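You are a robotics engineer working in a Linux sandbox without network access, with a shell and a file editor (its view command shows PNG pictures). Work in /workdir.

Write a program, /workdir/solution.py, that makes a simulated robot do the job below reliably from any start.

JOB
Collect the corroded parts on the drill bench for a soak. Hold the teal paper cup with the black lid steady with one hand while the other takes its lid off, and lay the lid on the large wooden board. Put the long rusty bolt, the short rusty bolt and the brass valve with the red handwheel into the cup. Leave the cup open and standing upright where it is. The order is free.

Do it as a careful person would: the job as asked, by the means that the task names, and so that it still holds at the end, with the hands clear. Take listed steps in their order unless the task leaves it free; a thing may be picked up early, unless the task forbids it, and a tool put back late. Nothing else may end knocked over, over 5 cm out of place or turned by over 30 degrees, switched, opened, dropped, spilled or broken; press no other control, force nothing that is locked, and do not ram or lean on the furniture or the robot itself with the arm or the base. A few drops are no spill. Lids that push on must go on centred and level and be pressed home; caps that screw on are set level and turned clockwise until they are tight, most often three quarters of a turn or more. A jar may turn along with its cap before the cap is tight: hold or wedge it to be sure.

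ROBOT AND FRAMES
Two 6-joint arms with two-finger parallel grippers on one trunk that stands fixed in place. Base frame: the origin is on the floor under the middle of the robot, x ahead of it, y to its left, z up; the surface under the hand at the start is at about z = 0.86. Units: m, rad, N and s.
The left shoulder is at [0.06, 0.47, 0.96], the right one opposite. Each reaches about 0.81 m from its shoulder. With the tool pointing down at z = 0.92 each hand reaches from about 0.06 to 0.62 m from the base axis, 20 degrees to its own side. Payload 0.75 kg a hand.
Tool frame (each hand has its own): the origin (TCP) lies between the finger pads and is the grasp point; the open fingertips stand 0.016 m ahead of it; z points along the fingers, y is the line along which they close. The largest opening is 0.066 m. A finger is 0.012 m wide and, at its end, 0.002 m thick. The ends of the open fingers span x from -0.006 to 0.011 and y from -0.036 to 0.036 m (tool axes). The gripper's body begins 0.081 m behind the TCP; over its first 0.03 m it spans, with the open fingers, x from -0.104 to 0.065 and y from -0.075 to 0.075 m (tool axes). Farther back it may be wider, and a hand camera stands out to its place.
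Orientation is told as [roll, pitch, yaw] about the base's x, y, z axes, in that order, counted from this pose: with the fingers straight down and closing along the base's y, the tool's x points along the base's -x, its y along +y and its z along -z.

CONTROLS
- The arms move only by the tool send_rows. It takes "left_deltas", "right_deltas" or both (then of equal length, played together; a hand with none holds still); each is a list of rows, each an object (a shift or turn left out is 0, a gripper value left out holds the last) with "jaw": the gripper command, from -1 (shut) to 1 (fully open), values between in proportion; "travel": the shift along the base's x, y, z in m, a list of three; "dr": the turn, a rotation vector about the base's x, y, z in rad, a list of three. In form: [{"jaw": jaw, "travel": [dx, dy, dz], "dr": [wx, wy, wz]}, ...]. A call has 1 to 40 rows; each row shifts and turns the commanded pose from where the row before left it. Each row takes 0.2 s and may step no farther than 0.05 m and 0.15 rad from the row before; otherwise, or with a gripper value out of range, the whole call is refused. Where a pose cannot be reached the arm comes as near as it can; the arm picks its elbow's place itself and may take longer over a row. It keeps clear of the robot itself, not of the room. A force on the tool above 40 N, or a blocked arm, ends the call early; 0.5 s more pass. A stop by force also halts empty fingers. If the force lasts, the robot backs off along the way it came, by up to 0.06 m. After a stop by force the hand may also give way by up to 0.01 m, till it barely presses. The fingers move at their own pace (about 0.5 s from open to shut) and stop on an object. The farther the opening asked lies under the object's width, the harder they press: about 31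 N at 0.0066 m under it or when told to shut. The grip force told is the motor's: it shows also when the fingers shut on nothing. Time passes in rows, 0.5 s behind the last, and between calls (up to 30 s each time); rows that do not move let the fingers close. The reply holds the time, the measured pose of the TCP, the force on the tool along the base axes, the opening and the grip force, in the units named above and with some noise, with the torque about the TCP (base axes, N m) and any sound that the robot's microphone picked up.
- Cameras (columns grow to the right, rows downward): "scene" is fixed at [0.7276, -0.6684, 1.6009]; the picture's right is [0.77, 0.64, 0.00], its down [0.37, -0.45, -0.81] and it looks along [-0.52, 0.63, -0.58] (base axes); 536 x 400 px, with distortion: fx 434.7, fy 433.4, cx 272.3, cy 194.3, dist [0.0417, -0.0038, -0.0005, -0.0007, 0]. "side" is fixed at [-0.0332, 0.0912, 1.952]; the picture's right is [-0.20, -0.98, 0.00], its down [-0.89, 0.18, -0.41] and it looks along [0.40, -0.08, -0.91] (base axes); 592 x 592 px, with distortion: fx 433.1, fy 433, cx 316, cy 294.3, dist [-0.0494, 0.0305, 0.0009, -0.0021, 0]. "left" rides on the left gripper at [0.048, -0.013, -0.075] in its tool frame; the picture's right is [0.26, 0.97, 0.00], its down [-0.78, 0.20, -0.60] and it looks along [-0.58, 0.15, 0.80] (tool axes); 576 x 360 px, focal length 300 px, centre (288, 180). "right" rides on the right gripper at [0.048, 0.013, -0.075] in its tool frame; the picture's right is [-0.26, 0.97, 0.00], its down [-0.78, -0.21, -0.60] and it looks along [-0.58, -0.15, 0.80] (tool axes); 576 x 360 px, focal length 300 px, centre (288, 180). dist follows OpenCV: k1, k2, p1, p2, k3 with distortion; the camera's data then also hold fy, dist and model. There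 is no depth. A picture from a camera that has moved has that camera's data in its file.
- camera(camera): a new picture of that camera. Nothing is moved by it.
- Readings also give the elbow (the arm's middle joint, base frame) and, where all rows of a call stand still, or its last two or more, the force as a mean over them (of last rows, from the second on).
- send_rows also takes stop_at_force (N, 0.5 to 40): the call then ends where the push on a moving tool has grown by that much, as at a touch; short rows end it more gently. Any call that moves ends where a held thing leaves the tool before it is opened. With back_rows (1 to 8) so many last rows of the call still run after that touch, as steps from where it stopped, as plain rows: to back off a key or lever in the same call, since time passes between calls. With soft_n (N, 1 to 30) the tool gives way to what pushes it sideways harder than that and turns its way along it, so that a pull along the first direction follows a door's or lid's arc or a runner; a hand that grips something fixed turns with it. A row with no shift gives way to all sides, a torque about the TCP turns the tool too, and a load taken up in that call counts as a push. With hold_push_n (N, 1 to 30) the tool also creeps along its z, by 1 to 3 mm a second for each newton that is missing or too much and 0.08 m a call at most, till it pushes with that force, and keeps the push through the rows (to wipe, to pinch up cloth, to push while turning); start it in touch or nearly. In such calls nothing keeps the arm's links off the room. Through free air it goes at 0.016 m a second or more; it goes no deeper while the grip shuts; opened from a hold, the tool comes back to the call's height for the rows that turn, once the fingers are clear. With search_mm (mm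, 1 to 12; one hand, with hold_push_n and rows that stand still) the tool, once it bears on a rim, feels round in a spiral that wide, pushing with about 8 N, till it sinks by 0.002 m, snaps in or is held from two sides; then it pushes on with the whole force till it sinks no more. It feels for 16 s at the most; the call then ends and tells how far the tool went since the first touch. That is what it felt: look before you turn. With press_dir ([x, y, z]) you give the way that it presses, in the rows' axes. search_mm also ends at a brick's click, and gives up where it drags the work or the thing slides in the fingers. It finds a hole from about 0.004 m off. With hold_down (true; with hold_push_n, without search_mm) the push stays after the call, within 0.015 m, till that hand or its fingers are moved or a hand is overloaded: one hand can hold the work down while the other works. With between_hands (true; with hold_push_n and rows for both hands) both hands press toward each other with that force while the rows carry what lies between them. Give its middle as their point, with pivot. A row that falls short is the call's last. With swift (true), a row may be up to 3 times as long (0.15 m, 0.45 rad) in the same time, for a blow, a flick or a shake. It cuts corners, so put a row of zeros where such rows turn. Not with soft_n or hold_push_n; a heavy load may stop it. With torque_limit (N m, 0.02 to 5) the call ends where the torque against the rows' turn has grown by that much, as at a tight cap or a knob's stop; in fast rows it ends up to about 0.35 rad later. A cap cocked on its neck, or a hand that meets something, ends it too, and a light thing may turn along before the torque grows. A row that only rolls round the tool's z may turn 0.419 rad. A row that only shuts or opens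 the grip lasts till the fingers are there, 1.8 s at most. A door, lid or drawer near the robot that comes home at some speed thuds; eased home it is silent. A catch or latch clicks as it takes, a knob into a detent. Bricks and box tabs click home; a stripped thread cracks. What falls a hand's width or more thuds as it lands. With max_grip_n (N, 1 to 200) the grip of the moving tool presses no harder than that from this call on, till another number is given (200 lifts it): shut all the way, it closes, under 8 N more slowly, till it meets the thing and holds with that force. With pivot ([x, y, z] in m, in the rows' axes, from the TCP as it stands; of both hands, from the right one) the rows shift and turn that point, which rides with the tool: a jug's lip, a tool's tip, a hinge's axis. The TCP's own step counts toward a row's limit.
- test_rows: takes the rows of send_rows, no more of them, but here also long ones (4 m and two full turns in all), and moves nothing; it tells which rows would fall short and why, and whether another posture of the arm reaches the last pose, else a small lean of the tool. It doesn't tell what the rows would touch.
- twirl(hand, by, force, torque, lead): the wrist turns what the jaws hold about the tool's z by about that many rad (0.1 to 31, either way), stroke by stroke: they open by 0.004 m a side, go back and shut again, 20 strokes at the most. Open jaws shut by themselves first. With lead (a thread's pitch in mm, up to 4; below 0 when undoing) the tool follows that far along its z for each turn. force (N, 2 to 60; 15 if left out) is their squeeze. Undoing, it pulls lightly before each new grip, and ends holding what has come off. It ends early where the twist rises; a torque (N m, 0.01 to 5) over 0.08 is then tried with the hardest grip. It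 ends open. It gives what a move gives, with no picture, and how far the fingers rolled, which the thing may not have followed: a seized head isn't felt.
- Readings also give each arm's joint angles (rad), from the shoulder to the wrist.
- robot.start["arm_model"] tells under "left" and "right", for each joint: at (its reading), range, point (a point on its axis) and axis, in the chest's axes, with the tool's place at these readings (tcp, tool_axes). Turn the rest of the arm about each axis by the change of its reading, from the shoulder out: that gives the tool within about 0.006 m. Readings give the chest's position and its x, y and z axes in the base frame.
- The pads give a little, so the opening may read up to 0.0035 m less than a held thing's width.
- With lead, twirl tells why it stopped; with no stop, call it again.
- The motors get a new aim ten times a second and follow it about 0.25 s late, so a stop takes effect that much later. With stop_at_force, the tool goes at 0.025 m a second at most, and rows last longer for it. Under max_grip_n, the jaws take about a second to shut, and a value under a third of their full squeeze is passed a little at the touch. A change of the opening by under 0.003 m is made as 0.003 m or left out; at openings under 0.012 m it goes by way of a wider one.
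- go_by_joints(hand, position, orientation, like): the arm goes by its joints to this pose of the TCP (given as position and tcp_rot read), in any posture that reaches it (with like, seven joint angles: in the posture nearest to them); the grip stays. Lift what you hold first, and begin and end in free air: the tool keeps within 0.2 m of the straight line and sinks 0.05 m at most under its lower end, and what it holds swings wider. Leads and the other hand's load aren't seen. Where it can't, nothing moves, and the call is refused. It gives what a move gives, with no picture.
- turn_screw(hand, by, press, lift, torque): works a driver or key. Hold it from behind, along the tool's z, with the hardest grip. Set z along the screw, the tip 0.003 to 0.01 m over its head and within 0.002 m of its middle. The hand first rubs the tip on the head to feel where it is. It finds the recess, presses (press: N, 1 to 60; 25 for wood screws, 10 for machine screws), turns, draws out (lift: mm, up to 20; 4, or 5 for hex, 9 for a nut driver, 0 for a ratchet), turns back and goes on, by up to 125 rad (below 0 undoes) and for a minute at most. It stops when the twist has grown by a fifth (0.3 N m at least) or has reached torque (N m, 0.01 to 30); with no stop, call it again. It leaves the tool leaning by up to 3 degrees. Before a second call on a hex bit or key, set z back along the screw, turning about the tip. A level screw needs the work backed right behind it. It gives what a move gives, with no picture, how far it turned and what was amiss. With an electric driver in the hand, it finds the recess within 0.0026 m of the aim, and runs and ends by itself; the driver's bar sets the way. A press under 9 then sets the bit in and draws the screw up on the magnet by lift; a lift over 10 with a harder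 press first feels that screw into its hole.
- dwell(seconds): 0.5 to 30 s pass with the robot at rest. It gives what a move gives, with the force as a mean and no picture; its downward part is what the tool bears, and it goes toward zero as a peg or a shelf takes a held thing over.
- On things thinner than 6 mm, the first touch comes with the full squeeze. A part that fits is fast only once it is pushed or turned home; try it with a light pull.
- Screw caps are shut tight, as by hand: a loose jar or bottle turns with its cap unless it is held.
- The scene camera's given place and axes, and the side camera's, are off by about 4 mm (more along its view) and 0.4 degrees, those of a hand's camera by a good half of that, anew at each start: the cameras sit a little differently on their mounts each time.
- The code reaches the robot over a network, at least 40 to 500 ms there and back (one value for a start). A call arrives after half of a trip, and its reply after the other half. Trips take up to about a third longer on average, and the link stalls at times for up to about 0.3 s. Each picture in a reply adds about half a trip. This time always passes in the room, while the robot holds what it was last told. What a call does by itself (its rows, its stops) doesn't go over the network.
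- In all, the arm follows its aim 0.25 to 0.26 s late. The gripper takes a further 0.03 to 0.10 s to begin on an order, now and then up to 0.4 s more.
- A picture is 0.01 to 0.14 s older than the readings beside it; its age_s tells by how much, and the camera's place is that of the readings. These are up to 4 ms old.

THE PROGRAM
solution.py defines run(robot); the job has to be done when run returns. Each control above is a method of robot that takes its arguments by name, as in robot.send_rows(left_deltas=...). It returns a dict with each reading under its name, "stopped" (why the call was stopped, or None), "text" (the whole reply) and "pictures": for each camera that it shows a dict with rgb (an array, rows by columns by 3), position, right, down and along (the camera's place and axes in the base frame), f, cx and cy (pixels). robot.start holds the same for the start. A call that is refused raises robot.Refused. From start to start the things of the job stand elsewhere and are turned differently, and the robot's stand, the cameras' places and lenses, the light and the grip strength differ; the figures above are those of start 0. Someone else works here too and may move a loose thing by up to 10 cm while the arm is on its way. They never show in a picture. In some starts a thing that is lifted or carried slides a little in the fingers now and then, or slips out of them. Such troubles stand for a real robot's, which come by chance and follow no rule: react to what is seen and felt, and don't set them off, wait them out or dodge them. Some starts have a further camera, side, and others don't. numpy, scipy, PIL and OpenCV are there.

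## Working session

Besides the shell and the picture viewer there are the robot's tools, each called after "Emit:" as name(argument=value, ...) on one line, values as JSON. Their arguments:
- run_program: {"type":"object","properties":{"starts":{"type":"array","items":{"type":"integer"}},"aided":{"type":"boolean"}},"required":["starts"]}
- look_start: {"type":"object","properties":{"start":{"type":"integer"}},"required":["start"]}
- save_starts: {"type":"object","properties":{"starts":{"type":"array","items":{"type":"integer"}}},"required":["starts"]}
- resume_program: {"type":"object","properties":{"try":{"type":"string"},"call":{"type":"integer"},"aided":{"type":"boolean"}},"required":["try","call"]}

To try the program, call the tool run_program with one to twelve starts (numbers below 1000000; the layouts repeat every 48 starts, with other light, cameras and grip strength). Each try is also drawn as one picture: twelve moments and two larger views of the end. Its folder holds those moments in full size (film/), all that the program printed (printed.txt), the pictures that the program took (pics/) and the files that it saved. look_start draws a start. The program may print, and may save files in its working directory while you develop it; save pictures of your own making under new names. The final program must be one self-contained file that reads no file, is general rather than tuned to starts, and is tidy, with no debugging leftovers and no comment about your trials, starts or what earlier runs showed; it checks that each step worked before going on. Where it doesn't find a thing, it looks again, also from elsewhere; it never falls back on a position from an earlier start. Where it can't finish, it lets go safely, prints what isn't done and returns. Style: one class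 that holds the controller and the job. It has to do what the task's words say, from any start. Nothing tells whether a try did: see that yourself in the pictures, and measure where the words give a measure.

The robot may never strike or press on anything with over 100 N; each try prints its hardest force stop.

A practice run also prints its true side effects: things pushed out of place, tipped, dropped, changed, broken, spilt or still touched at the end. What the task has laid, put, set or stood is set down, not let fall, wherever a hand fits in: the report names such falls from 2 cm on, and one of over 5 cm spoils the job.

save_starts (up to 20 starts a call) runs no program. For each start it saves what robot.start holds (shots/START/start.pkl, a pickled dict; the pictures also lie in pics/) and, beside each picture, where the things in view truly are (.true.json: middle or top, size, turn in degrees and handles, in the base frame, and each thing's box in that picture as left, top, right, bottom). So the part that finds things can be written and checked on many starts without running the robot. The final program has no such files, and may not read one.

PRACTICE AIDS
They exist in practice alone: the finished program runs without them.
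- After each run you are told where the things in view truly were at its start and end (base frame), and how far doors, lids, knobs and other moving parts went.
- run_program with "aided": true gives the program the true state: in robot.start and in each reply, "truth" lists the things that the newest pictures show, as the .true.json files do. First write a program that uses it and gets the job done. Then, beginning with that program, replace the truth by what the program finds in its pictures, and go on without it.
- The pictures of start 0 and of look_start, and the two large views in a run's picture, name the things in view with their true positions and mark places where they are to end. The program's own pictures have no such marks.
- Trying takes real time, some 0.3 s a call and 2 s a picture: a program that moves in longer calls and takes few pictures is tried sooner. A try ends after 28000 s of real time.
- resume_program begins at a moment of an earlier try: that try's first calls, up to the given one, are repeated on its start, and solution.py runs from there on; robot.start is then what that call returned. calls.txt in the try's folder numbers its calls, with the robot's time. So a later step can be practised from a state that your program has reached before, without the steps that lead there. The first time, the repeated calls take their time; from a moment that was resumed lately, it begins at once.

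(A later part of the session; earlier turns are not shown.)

```bash
cd /workdir; cat > summ.py <<'E'
import pickle,json,glob,numpy as np
for s in range(48):
    d=pickle.load(open(f'shots/{s}/start.pkl','rb'))
    T={}
    for f in glob.glob(f'shots/{s}/pics/*.true.json'):
        for t in json.load(open(f))['things']: T[t['name']]=t
    o=f"{s:2d} {''.join(k[0:2] for k in d['pictures'])} "
    for n in ['paper coffee cup','cup lid','long rusty bolt','short rusty bolt','tarnished brass valve','pine block','drill press table']:
        t=T.get(n)
        if t: o+=f"| {n.split()[0][:5]} {t['centre']} {t.get('yaw','')} "
    print(o)
    if s<48: print('     ',[ (n[:5],T[n].get('size')) for n in T if 'size' in T[n]], d['left_position'],d['right_position'],d['chest position'])
E
python3 summ.py
```

```text
 0 scrilesi | paper [0.369, 0.18, 0.941] -114.0 | cup [0.369, 0.18, 1.032] -114.0 | long [0.371, -0.006, 0.868] -19.0 | short [0.361, -0.186, 0.868] -65.0 | tarni [0.513, -0.227, 0.888] -69.0 | pine [0.59, -0.4, 0.875] 0.0 | drill [0.59, 0.455, 1.041]  
      [('paper', [0.09, 0.088, 0.162]), ('long ', [0.108, 0.022, 0.019]), ('short', [0.078, 0.022, 0.019]), ('tarni', [0.07, 0.04, 0.056]), ('cup l', [0.092, 0.092, 0.016]), ('pine ', [0.09, 0.06, 0.03])] [0.3004, 0.47, 1.1582] [0.3004, -0.4702, 1.1586] [-0.0, -0.0001, 0.9599]
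 1 scrilesi | paper [0.295, 0.209, 0.941] 81.0 | cup [0.295, 0.209, 1.032] 81.0 | long [0.34, 0.093, 0.868] -160.0 | short [0.398, -0.1, 0.868] 41.0 | tarni [0.276, -0.214, 0.888] 158.0 | pine [0.5, -0.326, 0.875] 0.0 
      [('paper', [0.09, 0.088, 0.162]), ('long ', [0.108, 0.022, 0.019]), ('short', [0.078, 0.022, 0.019]), ('tarni', [0.07, 0.04, 0.056]), ('cup l', [0.092, 0.092, 0.016]), ('pine ', [0.09, 0.06, 0.03])] [0.2896, 0.2049, 1.21] [0.3001, -0.4703, 1.1584] [-0.0, -0.0002, 0.9601]
 2 scrilesi | paper [0.338, 0.06, 0.941] 4.0 | cup [0.338, 0.06, 1.032] 4.0 | long [0.328, -0.134, 0.868] 96.0 | short [0.433, -0.069, 0.868] 150.0 | tarni [0.464, -0.221, 0.888] -88.0 | pine [0.55, -0.37, 0.875] 0.0 | drill [0.59, 0.355, 1.041]  
      [('paper', [0.09, 0.088, 0.162]), ('long ', [0.108, 0.022, 0.019]), ('short', [0.078, 0.022, 0.019]), ('tarni', [0.07, 0.04, 0.056]), ('pine ', [0.09, 0.06, 0.03]), ('cup l', [0.092, 0.092, 0.016])] [0.3001, 0.4704, 1.1582] [0.3002, -0.4698, 1.1584] [-0.0, -0.0, 0.9599]
 3 scrilesi | paper [0.325, 0.034, 0.941] 58.0 | cup [0.325, 0.034, 1.032] 58.0 | long [0.397, -0.165, 0.868] 163.0 | short [0.436, -0.261, 0.868] -69.0 | tarni [0.299, -0.414, 0.888] 77.0 | drill [0.54, 0.455, 1.041]  
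      [('paper', [0.09, 0.088, 0.162]), ('long ', [0.108, 0.022, 0.019]), ('short', [0.078, 0.022, 0.019]), ('tarni', [0.07, 0.04, 0.056]), ('cup l', [0.092, 0.092, 0.016])] [0.3003, 0.47, 1.1581] [0.2651, -0.2352, 1.2109] [-0.0001, -0.0003, 0.9601]
 4 scrilesi | paper [0.474, 0.148, 0.941] -112.0 | cup [0.474, 0.148, 1.032] -112.0 | long [0.367, -0.056, 0.868] -7.0 | short [0.332, -0.148, 0.868] 113.0 | tarni [0.34, -0.31, 0.888] 99.0 | pine [0.499, -0.4, 0.875] 0.0 | drill [0.59, 0.455, 1.041]  
      [('paper', [0.09, 0.088, 0.162]), ('long ', [0.108, 0.022, 0.019]), ('short', [0.078, 0.022, 0.019]), ('tarni', [0.07, 0.04, 0.056]), ('pine ', [0.09, 0.06, 0.03]), ('cup l', [0.092, 0.092, 0.016])] [0.3005, 0.4698, 1.1584] [0.3006, -0.4706, 1.1583] [0.0002, -0.0, 0.9596]
 5 scrilesi | paper [0.284, 0.193, 0.941] 22.0 | cup [0.284, 0.193, 1.032] 22.0 | long [0.351, 0.054, 0.868] -60.0 | short [0.303, -0.092, 0.868] 115.0 | tarni [0.393, -0.179, 0.888] 115.0 | pine [0.5, -0.297, 0.875] 0.0 | drill [0.54, 0.505, 1.041]  
      [('paper', [0.09, 0.088, 0.162]), ('long ', [0.108, 0.022, 0.019]), ('short', [0.078, 0.022, 0.019]), ('tarni', [0.07, 0.04, 0.056]), ('cup l', [0.092, 0.092, 0.016]), ('pine ', [0.09, 0.06, 0.03])] [0.2912, 0.2014, 1.2097] [0.3006, -0.4707, 1.1584] [-0.0001, 0.0002, 0.96]
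 6 scrilesi | paper [0.383, 0.197, 0.941] 81.0 | cup [0.383, 0.197, 1.032] 81.0 | long [0.412, 0.029, 0.868] -146.0 | short [0.445, -0.244, 0.868] 69.0 | tarni [0.554, -0.187, 0.888] 105.0 | pine [0.55, -0.331, 0.875] 0.0 | drill [0.59, 0.555, 1.041]  
      [('paper', [0.09, 0.088, 0.162]), ('long ', [0.108, 0.022, 0.019]), ('short', [0.078, 0.022, 0.019]), ('tarni', [0.07, 0.04, 0.056]), ('cup l', [0.092, 0.092, 0.016]), ('pine ', [0.09, 0.06, 0.03])] [0.3005, 0.4706, 1.1578] [0.3007, -0.4698, 1.158] [0.0, 0.0002, 0.9598]
 7 scrilesi | paper [0.453, 0.087, 0.941] -113.0 | cup [0.453, 0.087, 1.032] -113.0 | long [0.363, -0.188, 0.868] -47.0 | short [0.439, -0.362, 0.868] 164.0 | tarni [0.324, -0.388, 0.888] 122.0 | drill [0.59, 0.455, 1.041]  
      [('paper', [0.09, 0.088, 0.162]), ('long ', [0.108, 0.022, 0.019]), ('short', [0.078, 0.022, 0.019]), ('tarni', [0.07, 0.04, 0.056]), ('cup l', [0.092, 0.092, 0.016])] [0.3004, 0.4704, 1.158] [0.2947, -0.1979, 1.2097] [0.0, 0.0, 0.9598]
 8 scrilesi | paper [0.331, 0.149, 0.941] 69.0 | cup [0.331, 0.149, 1.032] 69.0 | long [0.268, -0.116, 0.868] 60.0 | short [0.417, -0.142, 0.868] 11.0 | tarni [0.322, -0.348, 0.888] 16.0 | pine [0.5, -0.468, 0.875] 0.0 | drill [0.54, 0.505, 1.041]  
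      [('paper', [0.09, 0.088, 0.162]), ('long ', [0.108, 0.022, 0.019]), ('short', [0.078, 0.022, 0.019]), ('tarni', [0.07, 0.04, 0.056]), ('pine ', [0.09, 0.06, 0.03]), ('cup l', [0.092, 0.092, 0.016])] [0.3002, 0.4697, 1.1575] [0.3008, -0.4703, 1.1582] [0.0001, -0.0, 0.9599]
 9 scrilesi | paper [0.334, 0.154, 0.941] 84.0 | cup [0.334, 0.154, 1.032] 84.0 | long [0.445, 0.04, 0.868] -86.0 | short [0.35, 0.048, 0.868] -133.0 | tarni [0.415, -0.223, 0.888] -13.0 | pine [0.519, -0.3, 0.875] 0.0 
      [('paper', [0.09, 0.088, 0.162]), ('long ', [0.108, 0.022, 0.019]), ('short', [0.078, 0.022, 0.019]), ('tarni', [0.07, 0.04, 0.056]), ('cup l', [0.092, 0.092, 0.016]), ('pine ', [0.09, 0.06, 0.03])] [0.303, 0.1842, 1.2087] [0.3006, -0.4699, 1.1587] [0.0001, -0.0, 0.9602]
10 scrilesi | paper [0.452, 0.321, 0.941] 45.0 | cup [0.452, 0.321, 1.032] 45.0 | long [0.343, 0.112, 0.868] 160.0 | short [0.493, -0.053, 0.868] -177.0 | tarni [0.47, -0.206, 0.888] 165.0 | pine [0.55, -0.311, 0.875] 0.0 
      [('paper', [0.09, 0.088, 0.162]), ('long ', [0.108, 0.022, 0.019]), ('short', [0.078, 0.022, 0.019]), ('tarni', [0.07, 0.04, 0.056]), ('cup l', [0.092, 0.092, 0.016]), ('pine ', [0.09, 0.06, 0.03])] [0.2853, 0.2104, 1.2095] [0.3006, -0.4697, 1.1585] [-0.0, -0.0003, 0.9599]
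11 scrilesi | paper [0.394, 0.173, 0.941] 61.0 | cup [0.394, 0.173, 1.032] 61.0 | long [0.376, -0.022, 0.868] 105.0 | short [0.441, -0.123, 0.868] -12.0 | tarni [0.548, -0.14, 0.888] 132.0 
      [('paper', [0.09, 0.088, 0.162]), ('long ', [0.108, 0.022, 0.019]), ('short', [0.078, 0.022, 0.019]), ('tarni', [0.07, 0.04, 0.056]), ('cup l', [0.092, 0.092, 0.016])] [0.2996, 0.1907, 1.21] [0.3004, -0.47, 1.1584] [0.0001, 0.0, 0.96]
12 scrilesi | paper [0.433, 0.124, 0.941] 79.0 | cup [0.433, 0.124, 1.032] 79.0 | long [0.286, -0.12, 0.868] 58.0 | short [0.398, -0.118, 0.868] 101.0 | tarni [0.316, -0.337, 0.888] 118.0 | pine [0.5, -0.469, 0.875] 0.0 | drill [0.54, 0.505, 1.041]  
      [('paper', [0.09, 0.088, 0.162]), ('long ', [0.108, 0.022, 0.019]), ('short', [0.078, 0.022, 0.019]), ('tarni', [0.07, 0.04, 0.056]), ('pine ', [0.09, 0.06, 0.03]), ('cup l', [0.092, 0.092, 0.016])] [0.3003, 0.4702, 1.1579] [0.3003, -0.4697, 1.1585] [0.0, 0.0001, 0.96]
13 scrilesi | paper [0.462, 0.101, 0.941] -70.0 | cup [0.462, 0.101, 1.032] -70.0 | long [0.478, -0.057, 0.868] 101.0 | short [0.406, -0.241, 0.868] -37.0 | tarni [0.413, -0.362, 0.888] 8.0 | drill [0.59, 0.505, 1.041]  
      [('paper', [0.09, 0.088, 0.162]), ('long ', [0.108, 0.022, 0.019]), ('short', [0.078, 0.022, 0.019]), ('tarni', [0.07, 0.04, 0.056]), ('cup l', [0.092, 0.092, 0.016])] [0.3004, 0.4699, 1.1578] [0.3016, -0.187, 1.2094] [0.0, 0.0, 0.9601]
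14 scrilesi | paper [0.322, 0.165, 0.941] -44.0 | cup [0.322, 0.165, 1.032] -44.0 | long [0.42, -0.085, 0.868] 118.0 | short [0.296, -0.14, 0.868] -124.0 | tarni [0.404, -0.265, 0.888] 127.0 | pine [0.5, -0.347, 0.875] 0.0 | drill [0.54, 0.705, 1.041]  
      [('paper', [0.09, 0.088, 0.162]), ('long ', [0.108, 0.022, 0.019]), ('short', [0.078, 0.022, 0.019]), ('tarni', [0.07, 0.04, 0.056]), ('cup l', [0.092, 0.092, 0.016]), ('pine ', [0.09, 0.06, 0.03])] [0.3001, 0.4706, 1.1582] [0.3005, -0.4704, 1.1582] [-0.0, -0.0001, 0.9599]
15 scrilesi | paper [0.4, 0.127, 0.941] 172.0 | cup [0.4, 0.127, 1.032] 172.0 | long [0.457, -0.111, 0.868] 174.0 | short [0.384, -0.271, 0.868] -124.0 | tarni [0.45, -0.242, 0.888] -92.0 | drill [0.54, 0.555, 1.041]  
      [('paper', [0.09, 0.088, 0.162]), ('long ', [0.108, 0.022, 0.019]), ('short', [0.078, 0.022, 0.019]), ('tarni', [0.07, 0.04, 0.056]), ('cup l', [0.092, 0.092, 0.016])] [0.3007, 0.4702, 1.1578] [0.2944, -0.1971, 1.2093] [0.0, 0.0001, 0.9599]
16 scrilesi | paper [0.339, 0.05, 0.941] 71.0 | cup [0.339, 0.05, 1.032] 71.0 | long [0.432, -0.155, 0.868] 37.0 | short [0.528, -0.377, 0.868] 70.0 | tarni [0.422, -0.377, 0.888] 72.0 | drill [0.59, 0.455, 1.041]  
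      [('paper', [0.09, 0.088, 0.162]), ('long ', [0.108, 0.022, 0.019]), ('short', [0.078, 0.022, 0.019]), ('tarni', [0.07, 0.04, 0.056]), ('cup l', [0.092, 0.092, 0.016])] [0.3001, 0.4699, 1.1578] [0.2889, -0.3038, 1.2107] [0.0, -0.0, 0.96]
17 scrilesi | paper [0.519, 0.32, 0.941] 136.0 | cup [0.519, 0.32, 1.032] 136.0 | long [0.301, 0.17, 0.868] -130.0 | short [0.278, -0.057, 0.868] -37.0 | tarni [0.411, -0.089, 0.888] -140.0 | drill [0.54, 0.505, 1.041]  
      [('paper', [0.09, 0.088, 0.162]), ('long ', [0.108, 0.022, 0.019]), ('short', [0.078, 0.022, 0.019]), ('tarni', [0.07, 0.04, 0.056]), ('cup l', [0.092, 0.092, 0.016])] [0.2796, 0.3114, 1.2103] [0.3004, -0.47, 1.1584] [0.0002, -0.0001, 0.9599]
18 scrilesi | paper [0.382, -0.005, 0.941] 170.0 | cup [0.382, -0.005, 1.032] 170.0 | long [0.352, -0.174, 0.868] 14.0 | short [0.414, -0.344, 0.868] -12.0 | tarni [0.446, -0.478, 0.888] 27.0 | drill [0.59, 0.505, 1.041]  
      [('paper', [0.09, 0.088, 0.162]), ('long ', [0.108, 0.022, 0.019]), ('short', [0.078, 0.022, 0.019]), ('tarni', [0.07, 0.04, 0.056]), ('cup l', [0.092, 0.092, 0.016])] [0.3003, 0.4702, 1.1579] [0.2943, -0.2978, 1.2104] [-0.0002, -0.0001, 0.9599]
19 scrilesi | paper [0.33, 0.044, 0.941] 94.0 | cup [0.33, 0.044, 1.032] 94.0 | long [0.37, -0.249, 0.868] -131.0 | short [0.513, -0.301, 0.868] -28.0 | tarni [0.413, -0.399, 0.888] 178.0 | drill [0.59, 0.555, 1.041]  
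      [('paper', [0.09, 0.088, 0.162]), ('long ', [0.108, 0.022, 0.019]), ('short', [0.078, 0.022, 0.019]), ('tarni', [0.07, 0.04, 0.056]), ('cup l', [0.092, 0.092, 0.016])] [0.3005, 0.4704, 1.158] [0.2833, -0.2126, 1.2094] [0.0002, -0.0002, 0.9602]
20 scrilesi | paper [0.468, 0.2, 0.941] -2.0 | cup [0.468, 0.2, 1.032] -2.0 | long [0.393, -0.049, 0.868] -127.0 | short [0.463, -0.19, 0.868] 92.0 | tarni [0.322, -0.197, 0.888] -54.0 | pine [0.5, -0.41, 0.875] 0.0 | drill [0.54, 0.505, 1.041]  
      [('paper', [0.09, 0.088, 0.162]), ('long ', [0.108, 0.022, 0.019]), ('short', [0.078, 0.022, 0.019]), ('tarni', [0.07, 0.04, 0.056]), ('cup l', [0.092, 0.092, 0.016]), ('pine ', [0.09, 0.06, 0.03])] [0.3004, 0.4693, 1.158] [0.3007, -0.4704, 1.1583] [-0.0, -0.0002, 0.9601]
21 scrilesi | paper [0.457, 0.118, 0.941] 144.0 | cup [0.457, 0.118, 1.032] 144.0 | long [0.311, 0.045, 0.868] 79.0 | short [0.321, -0.086, 0.867] 164.0 | tarni [0.46, -0.186, 0.888] 161.0 | pine [0.55, -0.311, 0.875] 0.0 | drill [0.59, 0.455, 1.041]  
      [('paper', [0.09, 0.088, 0.162]), ('long ', [0.108, 0.022, 0.019]), ('short', [0.078, 0.022, 0.019]), ('tarni', [0.07, 0.04, 0.056]), ('cup l', [0.092, 0.092, 0.016]), ('pine ', [0.09, 0.06, 0.03])] [0.2998, 0.47, 1.1582] [0.3004, -0.4699, 1.1585] [0.0002, -0.0001, 0.9601]
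22 scrilesi | paper [0.382, 0.164, 0.941] -13.0 | cup [0.382, 0.164, 1.032] -13.0 | long [0.44, 0.011, 0.868] -152.0 | short [0.345, -0.058, 0.868] 171.0 | tarni [0.409, -0.169, 0.888] 89.0 | pine [0.55, -0.285, 0.875] 0.0 | drill [0.59, 0.505, 1.041]  
      [('paper', [0.09, 0.088, 0.162]), ('long ', [0.108, 0.022, 0.019]), ('short', [0.078, 0.022, 0.019]), ('tarni', [0.07, 0.04, 0.056]), ('cup l', [0.092, 0.092, 0.016]), ('pine ', [0.09, 0.06, 0.03])] [0.3002, 0.4705, 1.1578] [0.3007, -0.4696, 1.1581] [0.0, -0.0, 0.96]
23 scrilesi | paper [0.436, 0.083, 0.941] -94.0 | cup [0.436, 0.083, 1.032] -94.0 | long [0.313, 0.032, 0.868] 85.0 | short [0.351, -0.063, 0.868] 153.0 | tarni [0.424, -0.193, 0.888] 134.0 | pine [0.55, -0.297, 0.875] 0.0 | drill [0.59, 0.455, 1.041]  
      [('paper', [0.09, 0.088, 0.162]), ('long ', [0.108, 0.022, 0.019]), ('short', [0.078, 0.022, 0.019]), ('tarni', [0.07, 0.04, 0.056]), ('pine ', [0.09, 0.06, 0.03]), ('cup l', [0.092, 0.092, 0.016])] [0.3007, 0.47, 1.1578] [0.301, -0.4704, 1.1582] [-0.0001, 0.0, 0.9598]
24 scrilesi | paper [0.449, 0.188, 0.941] -171.0 | cup [0.449, 0.188, 1.032] -171.0 | long [0.29, 0.007, 0.868] -113.0 | short [0.409, -0.054, 0.868] -6.0 | tarni [0.393, -0.189, 0.888] 134.0 | pine [0.5, -0.271, 0.875] 0.0 | drill [0.54, 0.405, 1.041]  
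      [('paper', [0.09, 0.088, 0.162]), ('long ', [0.108, 0.022, 0.019]), ('short', [0.078, 0.022, 0.019]), ('tarni', [0.07, 0.04, 0.056]), ('cup l', [0.092, 0.092, 0.016]), ('pine ', [0.09, 0.06, 0.03])] [0.2999, 0.4702, 1.1581] [0.3007, -0.4698, 1.1582] [-0.0001, -0.0001, 0.96]
25 scrilesi | paper [0.43, 0.092, 0.941] 125.0 | cup [0.43, 0.092, 1.032] 125.0 | long [0.38, -0.058, 0.868] -28.0 | short [0.33, -0.171, 0.868] 1.0 | tarni [0.287, -0.363, 0.888] -70.0 | pine [0.5, -0.412, 0.875] 0.0 | drill [0.54, 0.305, 1.041]  
      [('paper', [0.09, 0.088, 0.162]), ('long ', [0.108, 0.022, 0.019]), ('short', [0.078, 0.022, 0.019]), ('tarni', [0.07, 0.04, 0.056]), ('cup l', [0.092, 0.092, 0.016]), ('pine ', [0.09, 0.06, 0.03])] [0.3005, 0.4698, 1.158] [0.2878, -0.2068, 1.2105] [0.0, 0.0, 0.9601]
26 scrilesi | paper [0.406, 0.306, 0.941] 52.0 | cup [0.406, 0.306, 1.032] 52.0 | long [0.395, 0.018, 0.868] -110.0 | short [0.306, -0.031, 0.868] -55.0 | tarni [0.475, -0.231, 0.888] -175.0 | pine [0.5, -0.308, 0.875] 0.0 | drill [0.54, 0.455, 1.041]  
      [('paper', [0.09, 0.088, 0.162]), ('long ', [0.108, 0.022, 0.019]), ('short', [0.078, 0.022, 0.019]), ('tarni', [0.07, 0.04, 0.056]), ('cup l', [0.092, 0.092, 0.016]), ('pine ', [0.09, 0.06, 0.03])] [0.2987, 0.2932, 1.2103] [0.3004, -0.4704, 1.1585] [-0.0, -0.0001, 0.9601]
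27 scrilesi | paper [0.447, 0.093, 0.941] 80.0 | cup [0.447, 0.093, 1.032] 80.0 | long [0.332, -0.041, 0.868] 123.0 | short [0.375, -0.167, 0.868] 52.0 | tarni [0.403, -0.247, 0.888] -9.0 | pine [0.5, -0.381, 0.875] 0.0 | drill [0.54, 0.505, 1.041]  
      [('paper', [0.09, 0.088, 0.162]), ('long ', [0.108, 0.022, 0.019]), ('short', [0.078, 0.022, 0.019]), ('tarni', [0.07, 0.04, 0.056]), ('pine ', [0.09, 0.06, 0.03]), ('cup l', [0.092, 0.092, 0.016])] [0.3002, 0.4697, 1.158] [0.3007, -0.47, 1.158] [-0.0, -0.0, 0.96]
28 scrilesi | paper [0.479, 0.121, 0.941] -74.0 | cup [0.479, 0.121, 1.032] -74.0 | long [0.541, -0.217, 0.868] 127.0 | short [0.35, -0.354, 0.868] -74.0 | tarni [0.416, -0.43, 0.888] -71.0 | drill [0.59, 0.505, 1.041]  
      [('paper', [0.09, 0.088, 0.162]), ('long ', [0.108, 0.022, 0.019]), ('short', [0.078, 0.022, 0.019]), ('tarni', [0.07, 0.04, 0.056]), ('cup l', [0.092, 0.092, 0.016])] [0.3006, 0.4704, 1.1584] [0.2842, -0.2129, 1.2104] [0.0, 0.0, 0.9601]
29 scrilesi | paper [0.498, 0.135, 0.941] 93.0 | cup [0.498, 0.135, 1.032] 93.0 | long [0.3, 0.006, 0.868] 19.0 | short [0.411, -0.095, 0.868] 167.0 | tarni [0.393, -0.197, 0.888] 6.0 | pine [0.5, -0.311, 0.875] 0.0 | drill [0.54, 0.505, 1.041]  
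      [('paper', [0.09, 0.088, 0.162]), ('long ', [0.108, 0.022, 0.019]), ('short', [0.078, 0.022, 0.019]), ('tarni', [0.07, 0.04, 0.056]), ('pine ', [0.09, 0.06, 0.03]), ('cup l', [0.092, 0.092, 0.016])] [0.3003, 0.4698, 1.1579] [0.3005, -0.4698, 1.1586] [-0.0001, 0.0001, 0.9599]
30 scrilesi | paper [0.386, 0.049, 0.941] -86.0 | cup [0.386, 0.049, 1.032] -86.0 | long [0.346, -0.126, 0.868] -134.0 | short [0.272, -0.249, 0.868] -122.0 | tarni [0.283, -0.367, 0.888] -75.0 | drill [0.54, 0.455, 1.041]  
      [('paper', [0.09, 0.088, 0.162]), ('long ', [0.108, 0.022, 0.019]), ('short', [0.078, 0.022, 0.019]), ('tarni', [0.07, 0.04, 0.056]), ('cup l', [0.092, 0.092, 0.016])] [0.3004, 0.4701, 1.1581] [0.2827, -0.2124, 1.2103] [0.0002, 0.0001, 0.9599]
31 scrilesi | paper [0.364, 0.167, 0.941] -67.0 | cup [0.364, 0.167, 1.032] -67.0 | long [0.493, 0.007, 0.868] 176.0 | short [0.324, -0.185, 0.868] -81.0 | tarni [0.522, -0.229, 0.888] 70.0 | pine [0.55, -0.332, 0.875] 0.0 | drill [0.59, 0.455, 1.041]  
      [('paper', [0.09, 0.088, 0.162]), ('long ', [0.108, 0.022, 0.019]), ('short', [0.078, 0.022, 0.019]), ('tarni', [0.07, 0.04, 0.056]), ('cup l', [0.092, 0.092, 0.016]), ('pine ', [0.09, 0.06, 0.03])] [0.3001, 0.4698, 1.1576] [0.3004, -0.47, 1.1576] [0.0, 0.0001, 0.96]
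32 scrilesi | paper [0.431, 0.272, 0.941] -120.0 | cup [0.431, 0.272, 1.032] -120.0 | long [0.302, 0.163, 0.868] -167.0 | short [0.3, 0.075, 0.868] -175.0 | tarni [0.35, -0.172, 0.888] 68.0 | pine [0.5, -0.185, 0.875] 0.0 | drill [0.54, 0.505, 1.041]  
      [('paper', [0.09, 0.088, 0.162]), ('long ', [0.108, 0.022, 0.019]), ('short', [0.078, 0.022, 0.019]), ('tarni', [0.07, 0.04, 0.056]), ('cup l', [0.092, 0.092, 0.016]), ('pine ', [0.09, 0.06, 0.03])] [0.2716, 0.2282, 1.2105] [0.3003, -0.4702, 1.1585] [-0.0, -0.0002, 0.9602]
33 scrilesi | paper [0.466, 0.124, 0.941] 17.0 | cup [0.466, 0.124, 1.032] 17.0 | long [0.401, 0.016, 0.868] 10.0 | short [0.317, -0.207, 0.868] -106.0 | tarni [0.407, -0.168, 0.888] 141.0 | pine [0.55, -0.326, 0.875] 0.0 | drill [0.59, 0.355, 1.041]  
      [('paper', [0.09, 0.088, 0.162]), ('long ', [0.108, 0.022, 0.019]), ('short', [0.078, 0.022, 0.019]), ('tarni', [0.07, 0.04, 0.056]), ('cup l', [0.092, 0.092, 0.016]), ('pine ', [0.09, 0.06, 0.03])] [0.3006, 0.4706, 1.1577] [0.3004, -0.4697, 1.1583] [0.0002, 0.0, 0.9601]
34 scrilesi | paper [0.353, 0.181, 0.941] 110.0 | cup [0.353, 0.181, 1.032] 110.0 | long [0.387, -0.06, 0.868] 29.0 | short [0.306, -0.181, 0.868] 152.0 | tarni [0.347, -0.27, 0.888] -59.0 | pine [0.5, -0.409, 0.875] 0.0 | drill [0.54, 0.505, 1.041]  
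      [('paper', [0.09, 0.088, 0.162]), ('long ', [0.108, 0.022, 0.019]), ('short', [0.078, 0.022, 0.019]), ('tarni', [0.07, 0.04, 0.056]), ('cup l', [0.092, 0.092, 0.016]), ('pine ', [0.09, 0.06, 0.03])] [0.3001, 0.4701, 1.1579] [0.3006, -0.4703, 1.1579] [0.0, 0.0001, 0.9599]
35 scrilesi | paper [0.389, 0.121, 0.941] 108.0 | cup [0.389, 0.121, 1.032] 108.0 | long [0.505, -0.006, 0.868] -33.0 | short [0.402, -0.003, 0.868] 0.0 | tarni [0.388, -0.206, 0.888] 34.0 | pine [0.55, -0.373, 0.875] 0.0 | drill [0.59, 0.355, 1.041]  
      [('paper', [0.09, 0.088, 0.162]), ('long ', [0.108, 0.022, 0.019]), ('short', [0.078, 0.022, 0.019]), ('tarni', [0.07, 0.04, 0.056]), ('cup l', [0.092, 0.092, 0.016]), ('pine ', [0.09, 0.06, 0.03])] [0.3006, 0.4708, 1.1579] [0.3004, -0.4704, 1.1581] [-0.0002, 0.0001, 0.9598]
36 scrilesi | paper [0.438, 0.166, 0.941] 171.0 | cup [0.438, 0.166, 1.032] 171.0 | long [0.432, 0.028, 0.868] -62.0 | short [0.398, -0.085, 0.868] -62.0 | tarni [0.458, -0.222, 0.888] 34.0 
      [('paper', [0.09, 0.088, 0.162]), ('long ', [0.108, 0.022, 0.019]), ('short', [0.078, 0.022, 0.019]), ('tarni', [0.07, 0.04, 0.056]), ('cup l', [0.092, 0.092, 0.016])] [0.251, 0.1463, 1.2083] [0.3004, -0.4702, 1.1584] [-0.0, 0.0, 0.9601]
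37 scrilesi | paper [0.433, 0.378, 0.941] -97.0 | cup [0.433, 0.378, 1.032] -97.0 | long [0.32, 0.274, 0.868] 96.0 | short [0.464, 0.155, 0.868] 19.0 | tarni [0.41, 0.034, 0.888] 48.0 | drill [0.54, 0.555, 1.041]  
      [('paper', [0.09, 0.088, 0.162]), ('long ', [0.108, 0.022, 0.019]), ('short', [0.078, 0.022, 0.019]), ('tarni', [0.07, 0.04, 0.056]), ('cup l', [0.092, 0.092, 0.016])] [0.2784, 0.3128, 1.2107] [0.3006, -0.4699, 1.1584] [-0.0001, 0.0001, 0.96]
38 scrilesi | paper [0.296, 0.085, 0.941] -160.0 | cup [0.296, 0.085, 1.032] -160.0 | long [0.289, -0.073, 0.868] 154.0 | short [0.405, -0.149, 0.868] -123.0 | tarni [0.564, -0.204, 0.888] 31.0 | pine [0.545, -0.35, 0.875] 0.0 | drill [0.54, 0.505, 1.041]  
      [('paper', [0.09, 0.088, 0.162]), ('long ', [0.108, 0.022, 0.019]), ('short', [0.078, 0.022, 0.019]), ('tarni', [0.07, 0.04, 0.056]), ('pine ', [0.09, 0.06, 0.03]), ('cup l', [0.092, 0.092, 0.016])] [0.3001, 0.4699, 1.1581] [0.3001, -0.4701, 1.1583] [0.0, -0.0, 0.9599]
39 scrilesi | paper [0.438, 0.352, 0.941] -137.0 | cup [0.438, 0.352, 1.032] -137.0 | long [0.46, 0.087, 0.868] 32.0 | short [0.347, 0.004, 0.868] -102.0 | tarni [0.417, -0.181, 0.888] 85.0 | drill [0.59, 0.505, 1.041]  
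      [('paper', [0.09, 0.088, 0.162]), ('long ', [0.108, 0.022, 0.019]), ('short', [0.078, 0.022, 0.019]), ('tarni', [0.07, 0.04, 0.056]), ('cup l', [0.092, 0.092, 0.016])] [0.287, 0.3043, 1.2305] [0.3007, -0.47, 1.1583] [0.0, -0.0, 0.9599]
40 scrilesi | paper [0.419, 0.065, 0.941] -58.0 | cup [0.419, 0.065, 1.032] -58.0 | long [0.397, -0.105, 0.868] -142.0 | short [0.5, -0.224, 0.868] -161.0 | tarni [0.353, -0.293, 0.888] -142.0 | drill [0.59, 0.505, 1.041]  
      [('paper', [0.09, 0.088, 0.162]), ('long ', [0.108, 0.022, 0.019]), ('short', [0.078, 0.022, 0.019]), ('tarni', [0.07, 0.04, 0.056]), ('cup l', [0.092, 0.092, 0.016])] [0.3009, 0.4701, 1.1578] [0.2964, -0.1955, 1.21] [0.0, 0.0002, 0.9599]
41 scrilesi | paper [0.381, 0.168, 0.941] 83.0 | cup [0.381, 0.168, 1.032] 83.0 | long [0.502, -0.093, 0.868] 82.0 | short [0.32, -0.13, 0.868] 44.0 | tarni [0.402, -0.335, 0.888] -97.0 | pine [0.5, -0.372, 0.875] 0.0 | drill [0.54, 0.305, 1.041]  
      [('paper', [0.09, 0.088, 0.162]), ('long ', [0.108, 0.022, 0.019]), ('short', [0.078, 0.022, 0.019]), ('tarni', [0.07, 0.04, 0.056]), ('cup l', [0.092, 0.092, 0.016]), ('pine ', [0.09, 0.06, 0.03])] [0.3005, 0.4701, 1.1582] [0.301, -0.4701, 1.1585] [0.0001, 0.0002, 0.96]
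42 scrilesi | paper [0.357, 0.129, 0.941] -51.0 | cup [0.357, 0.129, 1.032] -51.0 | long [0.338, -0.207, 0.868] 5.0 | short [0.498, -0.244, 0.868] 99.0 | tarni [0.262, -0.293, 0.888] -86.0 | drill [0.54, 0.505, 1.041]  
      [('paper', [0.09, 0.088, 0.162]), ('long ', [0.108, 0.022, 0.019]), ('short', [0.078, 0.022, 0.019]), ('tarni', [0.07, 0.04, 0.056]), ('cup l', [0.092, 0.092, 0.016])] [0.3007, 0.4696, 1.1578] [0.2807, -0.2165, 1.2101] [0.0001, 0.0001, 0.96]
43 scrilesi | paper [0.386, 0.099, 0.941] -115.0 | cup [0.386, 0.099, 1.032] -115.0 | long [0.376, -0.064, 0.868] -72.0 | short [0.492, -0.183, 0.868] -36.0 | tarni [0.446, -0.372, 0.888] 43.0 | drill [0.59, 0.505, 1.041]  
      [('paper', [0.09, 0.088, 0.162]), ('long ', [0.108, 0.022, 0.019]), ('short', [0.078, 0.022, 0.019]), ('tarni', [0.07, 0.04, 0.056]), ('cup l', [0.092, 0.092, 0.016])] [0.3002, 0.4696, 1.1583] [0.2502, -0.1473, 1.209] [0.0002, -0.0001, 0.96]
44 scrilesi | paper [0.394, 0.248, 0.941] 157.0 | cup [0.394, 0.248, 1.032] 157.0 | long [0.354, 0.123, 0.868] 130.0 | short [0.393, -0.089, 0.868] -95.0 | tarni [0.393, -0.246, 0.888] -138.0 | pine [0.5, -0.313, 0.875] 0.0 | drill [0.54, 0.405, 1.041]  
      [('paper', [0.09, 0.088, 0.162]), ('long ', [0.108, 0.022, 0.019]), ('short', [0.078, 0.022, 0.019]), ('tarni', [0.07, 0.04, 0.056]), ('cup l', [0.092, 0.092, 0.016]), ('pine ', [0.09, 0.06, 0.03])] [0.2505, 0.1469, 1.2085] [0.3005, -0.4701, 1.1583] [0.0001, -0.0001, 0.96]
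45 scrilesi | paper [0.352, 0.028, 0.941] -80.0 | cup [0.352, 0.028, 1.032] -80.0 | long [0.307, -0.158, 0.868] -20.0 | short [0.265, -0.351, 0.868] -81.0 | tarni [0.431, -0.271, 0.888] -84.0 | drill [0.54, 0.505, 1.041]  
      [('paper', [0.09, 0.088, 0.162]), ('long ', [0.108, 0.022, 0.019]), ('short', [0.078, 0.022, 0.019]), ('tarni', [0.07, 0.04, 0.056]), ('cup l', [0.092, 0.092, 0.016])] [0.3002, 0.4697, 1.1578] [0.3076, -0.2842, 1.2103] [0.0, -0.0, 0.96]
46 scrilesi | paper [0.377, 0.189, 0.941] -51.0 | cup [0.377, 0.189, 1.032] -51.0 | long [0.376, -0.028, 0.868] 163.0 | short [0.286, -0.197, 0.868] 38.0 | tarni [0.364, -0.307, 0.888] 5.0 | pine [0.5, -0.343, 0.875] 0.0 | drill [0.54, 0.405, 1.041]  
      [('paper', [0.09, 0.088, 0.162]), ('long ', [0.108, 0.022, 0.019]), ('short', [0.078, 0.022, 0.019]), ('tarni', [0.07, 0.04, 0.056]), ('cup l', [0.092, 0.092, 0.016]), ('pine ', [0.09, 0.06, 0.03])] [0.3002, 0.4703, 1.1588] [0.3008, -0.4705, 1.1584] [-0.0001, 0.0, 0.9601]
47 scrilesi | paper [0.322, 0.215, 0.941] 86.0 | cup [0.322, 0.215, 1.032] 86.0 | long [0.413, 0.012, 0.868] 32.0 | short [0.291, -0.1, 0.868] -69.0 | tarni [0.322, -0.227, 0.888] -121.0 | pine [0.5, -0.299, 0.875] 0.0 | drill [0.54, 0.405, 1.041]  
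      [('paper', [0.09, 0.088, 0.162]), ('long ', [0.108, 0.022, 0.019]), ('short', [0.078, 0.022, 0.019]), ('tarni', [0.07, 0.04, 0.056]), ('cup l', [0.092, 0.092, 0.016]), ('pine ', [0.09, 0.06, 0.03])] [0.3003, 0.4698, 1.1577] [0.3007, -0.47, 1.1581] [-0.0001, 0.0, 0.96]
```

```bash
cd /workdir; mkdir -p view; cat > mont.py <<'E'
import cv2,numpy as np,pickle,sys
def mont(ims,cols,sz=None):
    if sz: ims=[cv2.resize(i,sz,interpolation=cv2.INTER_AREA) for i in ims]
    h=max(i.shape[0] for i in ims); w=max(i.shape[1] for i in ims)
    rows=(len(ims)+cols-1)//cols
    o=np.zeros((rows*h,cols*w,3),np.uint8)
    for k,i in enumerate(ims): o[k//cols*h:k//cols*h+i.shape[0],k%cols*w:k%cols*w+i.shape[1]]=i
    return o
if __name__=='__main__':
  for cam in ['scene','side']:
    for b in range(0,48,12):
        ims=[]
        for s in range(b,b+12):
            d=pickle.load(open(f'shots/{s}/start.pkl','rb'))
            i=d['pictures'][cam]['rgb'][:,:,::-1].copy()
            cv2.putText(i,str(s),(5,25),0,1,(0,255,255),2); ims.append(i)
        cv2.imwrite(f'view/{cam}_{b}.png',mont(ims,4))
E
python3 mont.py; python3 -c "
import pickle
for s in range(48):
    d=pickle.load(open(f'shots/{s}/start.pkl','rb'))
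    print(s,[(c,p['position'].round(2).tolist(),p['f'],p['rgb'].shape[:2]) for c,p in d['pictures'].items() if c in('scene','side')], d['left_tcp_rot'],d['right_tcp_rot'])
"
```

```text
0 [('scene', [0.73, -0.67, 1.6], 434.7, (400, 536)), ('side', [-0.03, 0.09, 1.95], 433.1, (592, 592))] [0.002, 0.005, -0.002] [-0.002, 0.005, 0.004]
1 [('scene', [0.79, -0.85, 1.87], 544.7, (400, 536)), ('side', [0.56, -0.17, 1.89], 520.3, (592, 592))] [0.007, 0.005, 0.0] [0.0, 0.005, -0.005]
2 [('scene', [-0.38, -0.54, 2.05], 544.7, (400, 536)), ('side', [0.07, 0.06, 2.01], 438.6, (592, 592))] [0.0, 0.009, 0.0] [0.002, 0.007, -0.002]
3 [('scene', [0.06, 0.91, 2.02], 544.7, (400, 536)), ('side', [0.44, -0.06, 2.04], 637.1, (592, 592))] [0.0, 0.005, -0.002] [-0.007, 0.002, 0.0]
4 [('scene', [-0.26, -0.52, 2.12], 544.7, (400, 536)), ('side', [0.29, 0.13, 2.02], 777.0, (592, 592))] [0.0, 0.005, 0.0] [-0.002, 0.007, 0.002]
5 [('scene', [-0.1, -0.66, 1.65], 508.3, (400, 536)), ('side', [0.3, -0.26, 1.93], 702.3, (592, 592))] [0.005, 0.007, -0.001] [-0.002, 0.005, -0.002]
6 [('scene', [0.13, 0.57, 1.8], 544.7, (400, 536)), ('side', [0.42, -0.07, 2.03], 640.6, (592, 592))] [0.0, 0.005, -0.002] [0.002, 0.006, -0.004]
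7 [('scene', [0.27, 0.66, 1.79], 544.7, (400, 536)), ('side', [0.54, -0.07, 2.01], 626.2, (592, 592))] [0.0, 0.007, -0.002] [-0.005, 0.007, 0.002]
8 [('scene', [0.15, 0.55, 1.85], 544.7, (400, 536)), ('side', [0.44, -0.0, 2.01], 600.3, (592, 592))] [0.001, 0.011, 0.002] [-0.002, 0.007, 0.004]
9 [('scene', [0.73, -0.62, 1.6], 469.4, (400, 536)), ('side', [0.34, -0.19, 1.94], 690.5, (592, 592))] [0.005, 0.005, 0.0] [0.002, 0.005, 0.002]
10 [('scene', [0.47, -0.76, 1.67], 419.7, (400, 536)), ('side', [0.62, -0.06, 1.99], 438.1, (592, 592))] [0.008, 0.007, 0.0] [0.002, 0.005, 0.003]
11 [('scene', [0.62, -0.76, 1.61], 500.0, (400, 536)), ('side', [0.43, -0.17, 1.96], 705.0, (592, 592))] [0.007, 0.004, 0.002] [0.0, 0.005, -0.002]
12 [('scene', [0.77, -0.59, 2.12], 544.7, (400, 536)), ('side', [0.42, -0.1, 2.01], 698.4, (592, 592))] [0.0, 0.007, 0.0] [0.002, 0.005, -0.002]
13 [('scene', [0.63, -0.65, 1.64], 400.8, (400, 536)), ('side', [0.45, 0.15, 2.02], 729.5, (592, 592))] [0.002, 0.009, 0.003] [-0.008, 0.005, 0.0]
14 [('scene', [0.59, -0.56, 1.77], 420.3, (400, 536)), ('side', [-0.0, -0.01, 1.99], 433.9, (592, 592))] [0.0, 0.007, 0.0] [-0.002, 0.007, -0.004]
15 [('scene', [0.72, -0.52, 1.67], 415.1, (400, 536)), ('side', [0.55, 0.3, 1.96], 750.0, (592, 592))] [-0.002, 0.007, -0.002] [-0.007, 0.005, 0.002]
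16 [('scene', [0.29, 0.7, 1.82], 544.7, (400, 536)), ('side', [0.64, 0.21, 2.02], 511.0, (592, 592))] [0.001, 0.009, -0.002] [-0.005, 0.005, 0.0]
17 [('scene', [0.52, -0.67, 1.8], 394.9, (400, 536)), ('side', [-0.04, -0.11, 1.99], 512.8, (592, 592))] [0.004, 0.007, -0.002] [0.002, 0.005, -0.004]
18 [('scene', [0.56, -0.55, 1.9], 380.4, (400, 536)), ('side', [0.25, 0.23, 2.06], 762.9, (592, 592))] [0.0, 0.007, -0.002] [-0.003, 0.007, 0.003]
19 [('scene', [0.19, 0.56, 1.87], 544.7, (400, 536)), ('side', [0.66, 0.16, 1.98], 459.7, (592, 592))] [0.0, 0.005, 0.003] [-0.007, 0.007, 0.002]
20 [('scene', [-0.03, 0.45, 1.84], 544.7, (400, 536)), ('side', [0.21, -0.17, 2.01], 631.0, (592, 592))] [0.0, 0.007, 0.0] [-0.002, 0.005, 0.002]
21 [('scene', [0.37, 0.53, 1.86], 521.5, (400, 536)), ('side', [0.16, -0.05, 2.02], 787.5, (592, 592))] [0.002, 0.005, 0.002] [0.002, 0.005, -0.004]
22 [('scene', [0.84, -0.99, 1.72], 544.7, (400, 536)), ('side', [-0.05, 0.08, 1.95], 432.5, (592, 592))] [0.0, 0.009, -0.001] [0.002, 0.007, 0.002]
23 [('scene', [0.59, -0.53, 1.79], 517.0, (400, 536)), ('side', [-0.01, -0.01, 1.99], 432.6, (592, 592))] [0.002, 0.007, 0.002] [-0.002, 0.005, 0.001]
24 [('scene', [0.24, -0.64, 1.78], 468.3, (400, 536)), ('side', [0.2, 0.03, 2.03], 787.5, (592, 592))] [0.0, 0.007, -0.002] [0.002, 0.007, -0.002]
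25 [('scene', [-0.41, -0.41, 1.56], 483.0, (400, 536)), ('side', [0.53, -0.09, 1.99], 690.9, (592, 592))] [0.002, 0.007, 0.002] [-0.007, 0.003, 0.0]
26 [('scene', [0.73, -0.44, 1.82], 426.1, (400, 536)), ('side', [0.32, 0.02, 2.01], 547.5, (592, 592))] [0.002, 0.007, 0.0] [-0.002, 0.005, 0.0]
27 [('scene', [-0.32, -0.45, 1.63], 544.7, (400, 536)), ('side', [0.11, -0.13, 2.0], 608.4, (592, 592))] [0.0, 0.007, 0.0] [-0.003, 0.007, 0.004]
28 [('scene', [0.36, -0.6, 1.85], 344.5, (400, 536)), ('side', [0.64, -0.01, 2.03], 456.0, (592, 592))] [0.002, 0.005, 0.0] [-0.007, 0.003, 0.0]
29 [('scene', [0.72, 0.54, 1.73], 544.7, (400, 536)), ('side', [-0.02, -0.06, 1.98], 432.7, (592, 592))] [0.002, 0.007, 0.002] [0.002, 0.003, -0.003]
30 [('scene', [0.66, 0.39, 1.86], 544.7, (400, 536)), ('side', [-0.26, 0.07, 2.28], 712.9, (592, 592))] [-0.002, 0.007, -0.002] [-0.003, 0.003, 0.002]
31 [('scene', [-0.37, -0.67, 1.93], 544.7, (400, 536)), ('side', [0.28, 0.13, 2.02], 729.7, (592, 592))] [0.0, 0.009, 0.002] [-0.002, 0.009, -0.002]
32 [('scene', [0.07, -0.7, 1.73], 404.0, (400, 536)), ('side', [0.0, -0.11, 1.97], 509.4, (592, 592))] [0.007, 0.003, 0.0] [-0.002, 0.005, -0.003]
33 [('scene', [0.74, -0.71, 2.09], 544.7, (400, 536)), ('side', [0.58, 0.25, 1.97], 597.1, (592, 592))] [0.0, 0.009, -0.002] [0.002, 0.007, -0.002]
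34 [('scene', [0.55, -0.62, 1.73], 418.8, (400, 536)), ('side', [0.28, 0.36, 1.96], 636.0, (592, 592))] [0.0, 0.007, 0.002] [-0.002, 0.007, 0.002]
35 [('scene', [-0.11, -0.53, 1.71], 521.0, (400, 536)), ('side', [0.4, -0.07, 2.03], 787.5, (592, 592))] [0.0, 0.007, 0.0] [-0.002, 0.007, 0.003]
36 [('scene', [0.62, -0.7, 1.66], 475.0, (400, 536)), ('side', [0.25, -0.21, 1.95], 673.2, (592, 592))] [0.007, 0.004, -0.002] [0.001, 0.005, -0.004]
37 [('scene', [0.1, -0.84, 2.09], 544.7, (400, 536)), ('side', [0.1, -0.21, 2.01], 707.9, (592, 592))] [0.003, 0.005, -0.002] [0.002, 0.007, 0.002]
38 [('scene', [-0.14, 0.63, 1.61], 544.7, (400, 536)), ('side', [0.01, 0.02, 1.98], 423.7, (592, 592))] [0.002, 0.007, 0.002] [-0.001, 0.007, 0.004]
39 [('scene', [0.8, -0.63, 1.65], 504.7, (400, 536)), ('side', [0.32, -0.15, 2.03], 584.2, (592, 592))] [0.003, 0.007, 0.0] [0.002, 0.005, -0.004]
40 [('scene', [0.17, 0.71, 1.71], 450.2, (400, 536)), ('side', [0.83, 0.04, 2.25], 711.8, (592, 592))] [-0.002, 0.007, 0.002] [-0.005, 0.003, 0.001]
41 [('scene', [0.63, -0.57, 1.77], 401.9, (400, 536)), ('side', [0.23, -0.17, 2.01], 640.2, (592, 592))] [0.002, 0.005, 0.002] [-0.002, 0.005, 0.003]
42 [('scene', [0.66, 0.48, 1.84], 544.7, (400, 536)), ('side', [-0.04, 0.12, 1.98], 512.8, (592, 592))] [0.002, 0.007, 0.001] [-0.007, 0.005, 0.002]
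43 [('scene', [0.64, -0.64, 1.68], 380.8, (400, 536)), ('side', [0.22, 0.02, 2.04], 633.7, (592, 592))] [0.002, 0.007, 0.002] [-0.007, 0.005, 0.002]
44 [('scene', [0.04, -0.59, 1.79], 385.8, (400, 536)), ('side', [0.28, 0.09, 1.97], 592.1, (592, 592))] [0.008, 0.004, 0.0] [-0.002, 0.005, -0.004]
45 [('scene', [0.77, -0.16, 1.87], 488.5, (400, 536)), ('side', [0.11, 0.08, 2.03], 787.5, (592, 592))] [0.0, 0.009, 0.002] [-0.005, 0.006, -0.002]
46 [('scene', [0.69, -0.65, 1.61], 444.1, (400, 536)), ('side', [0.59, -0.03, 1.98], 426.6, (592, 592))] [-0.002, 0.005, 0.0] [-0.002, 0.007, 0.003]
47 [('scene', [-0.19, 0.46, 1.76], 544.7, (400, 536)), ('side', [0.39, 0.17, 2.01], 733.1, (592, 592))] [-0.002, 0.009, -0.004] [0.002, 0.005, 0.002]
```

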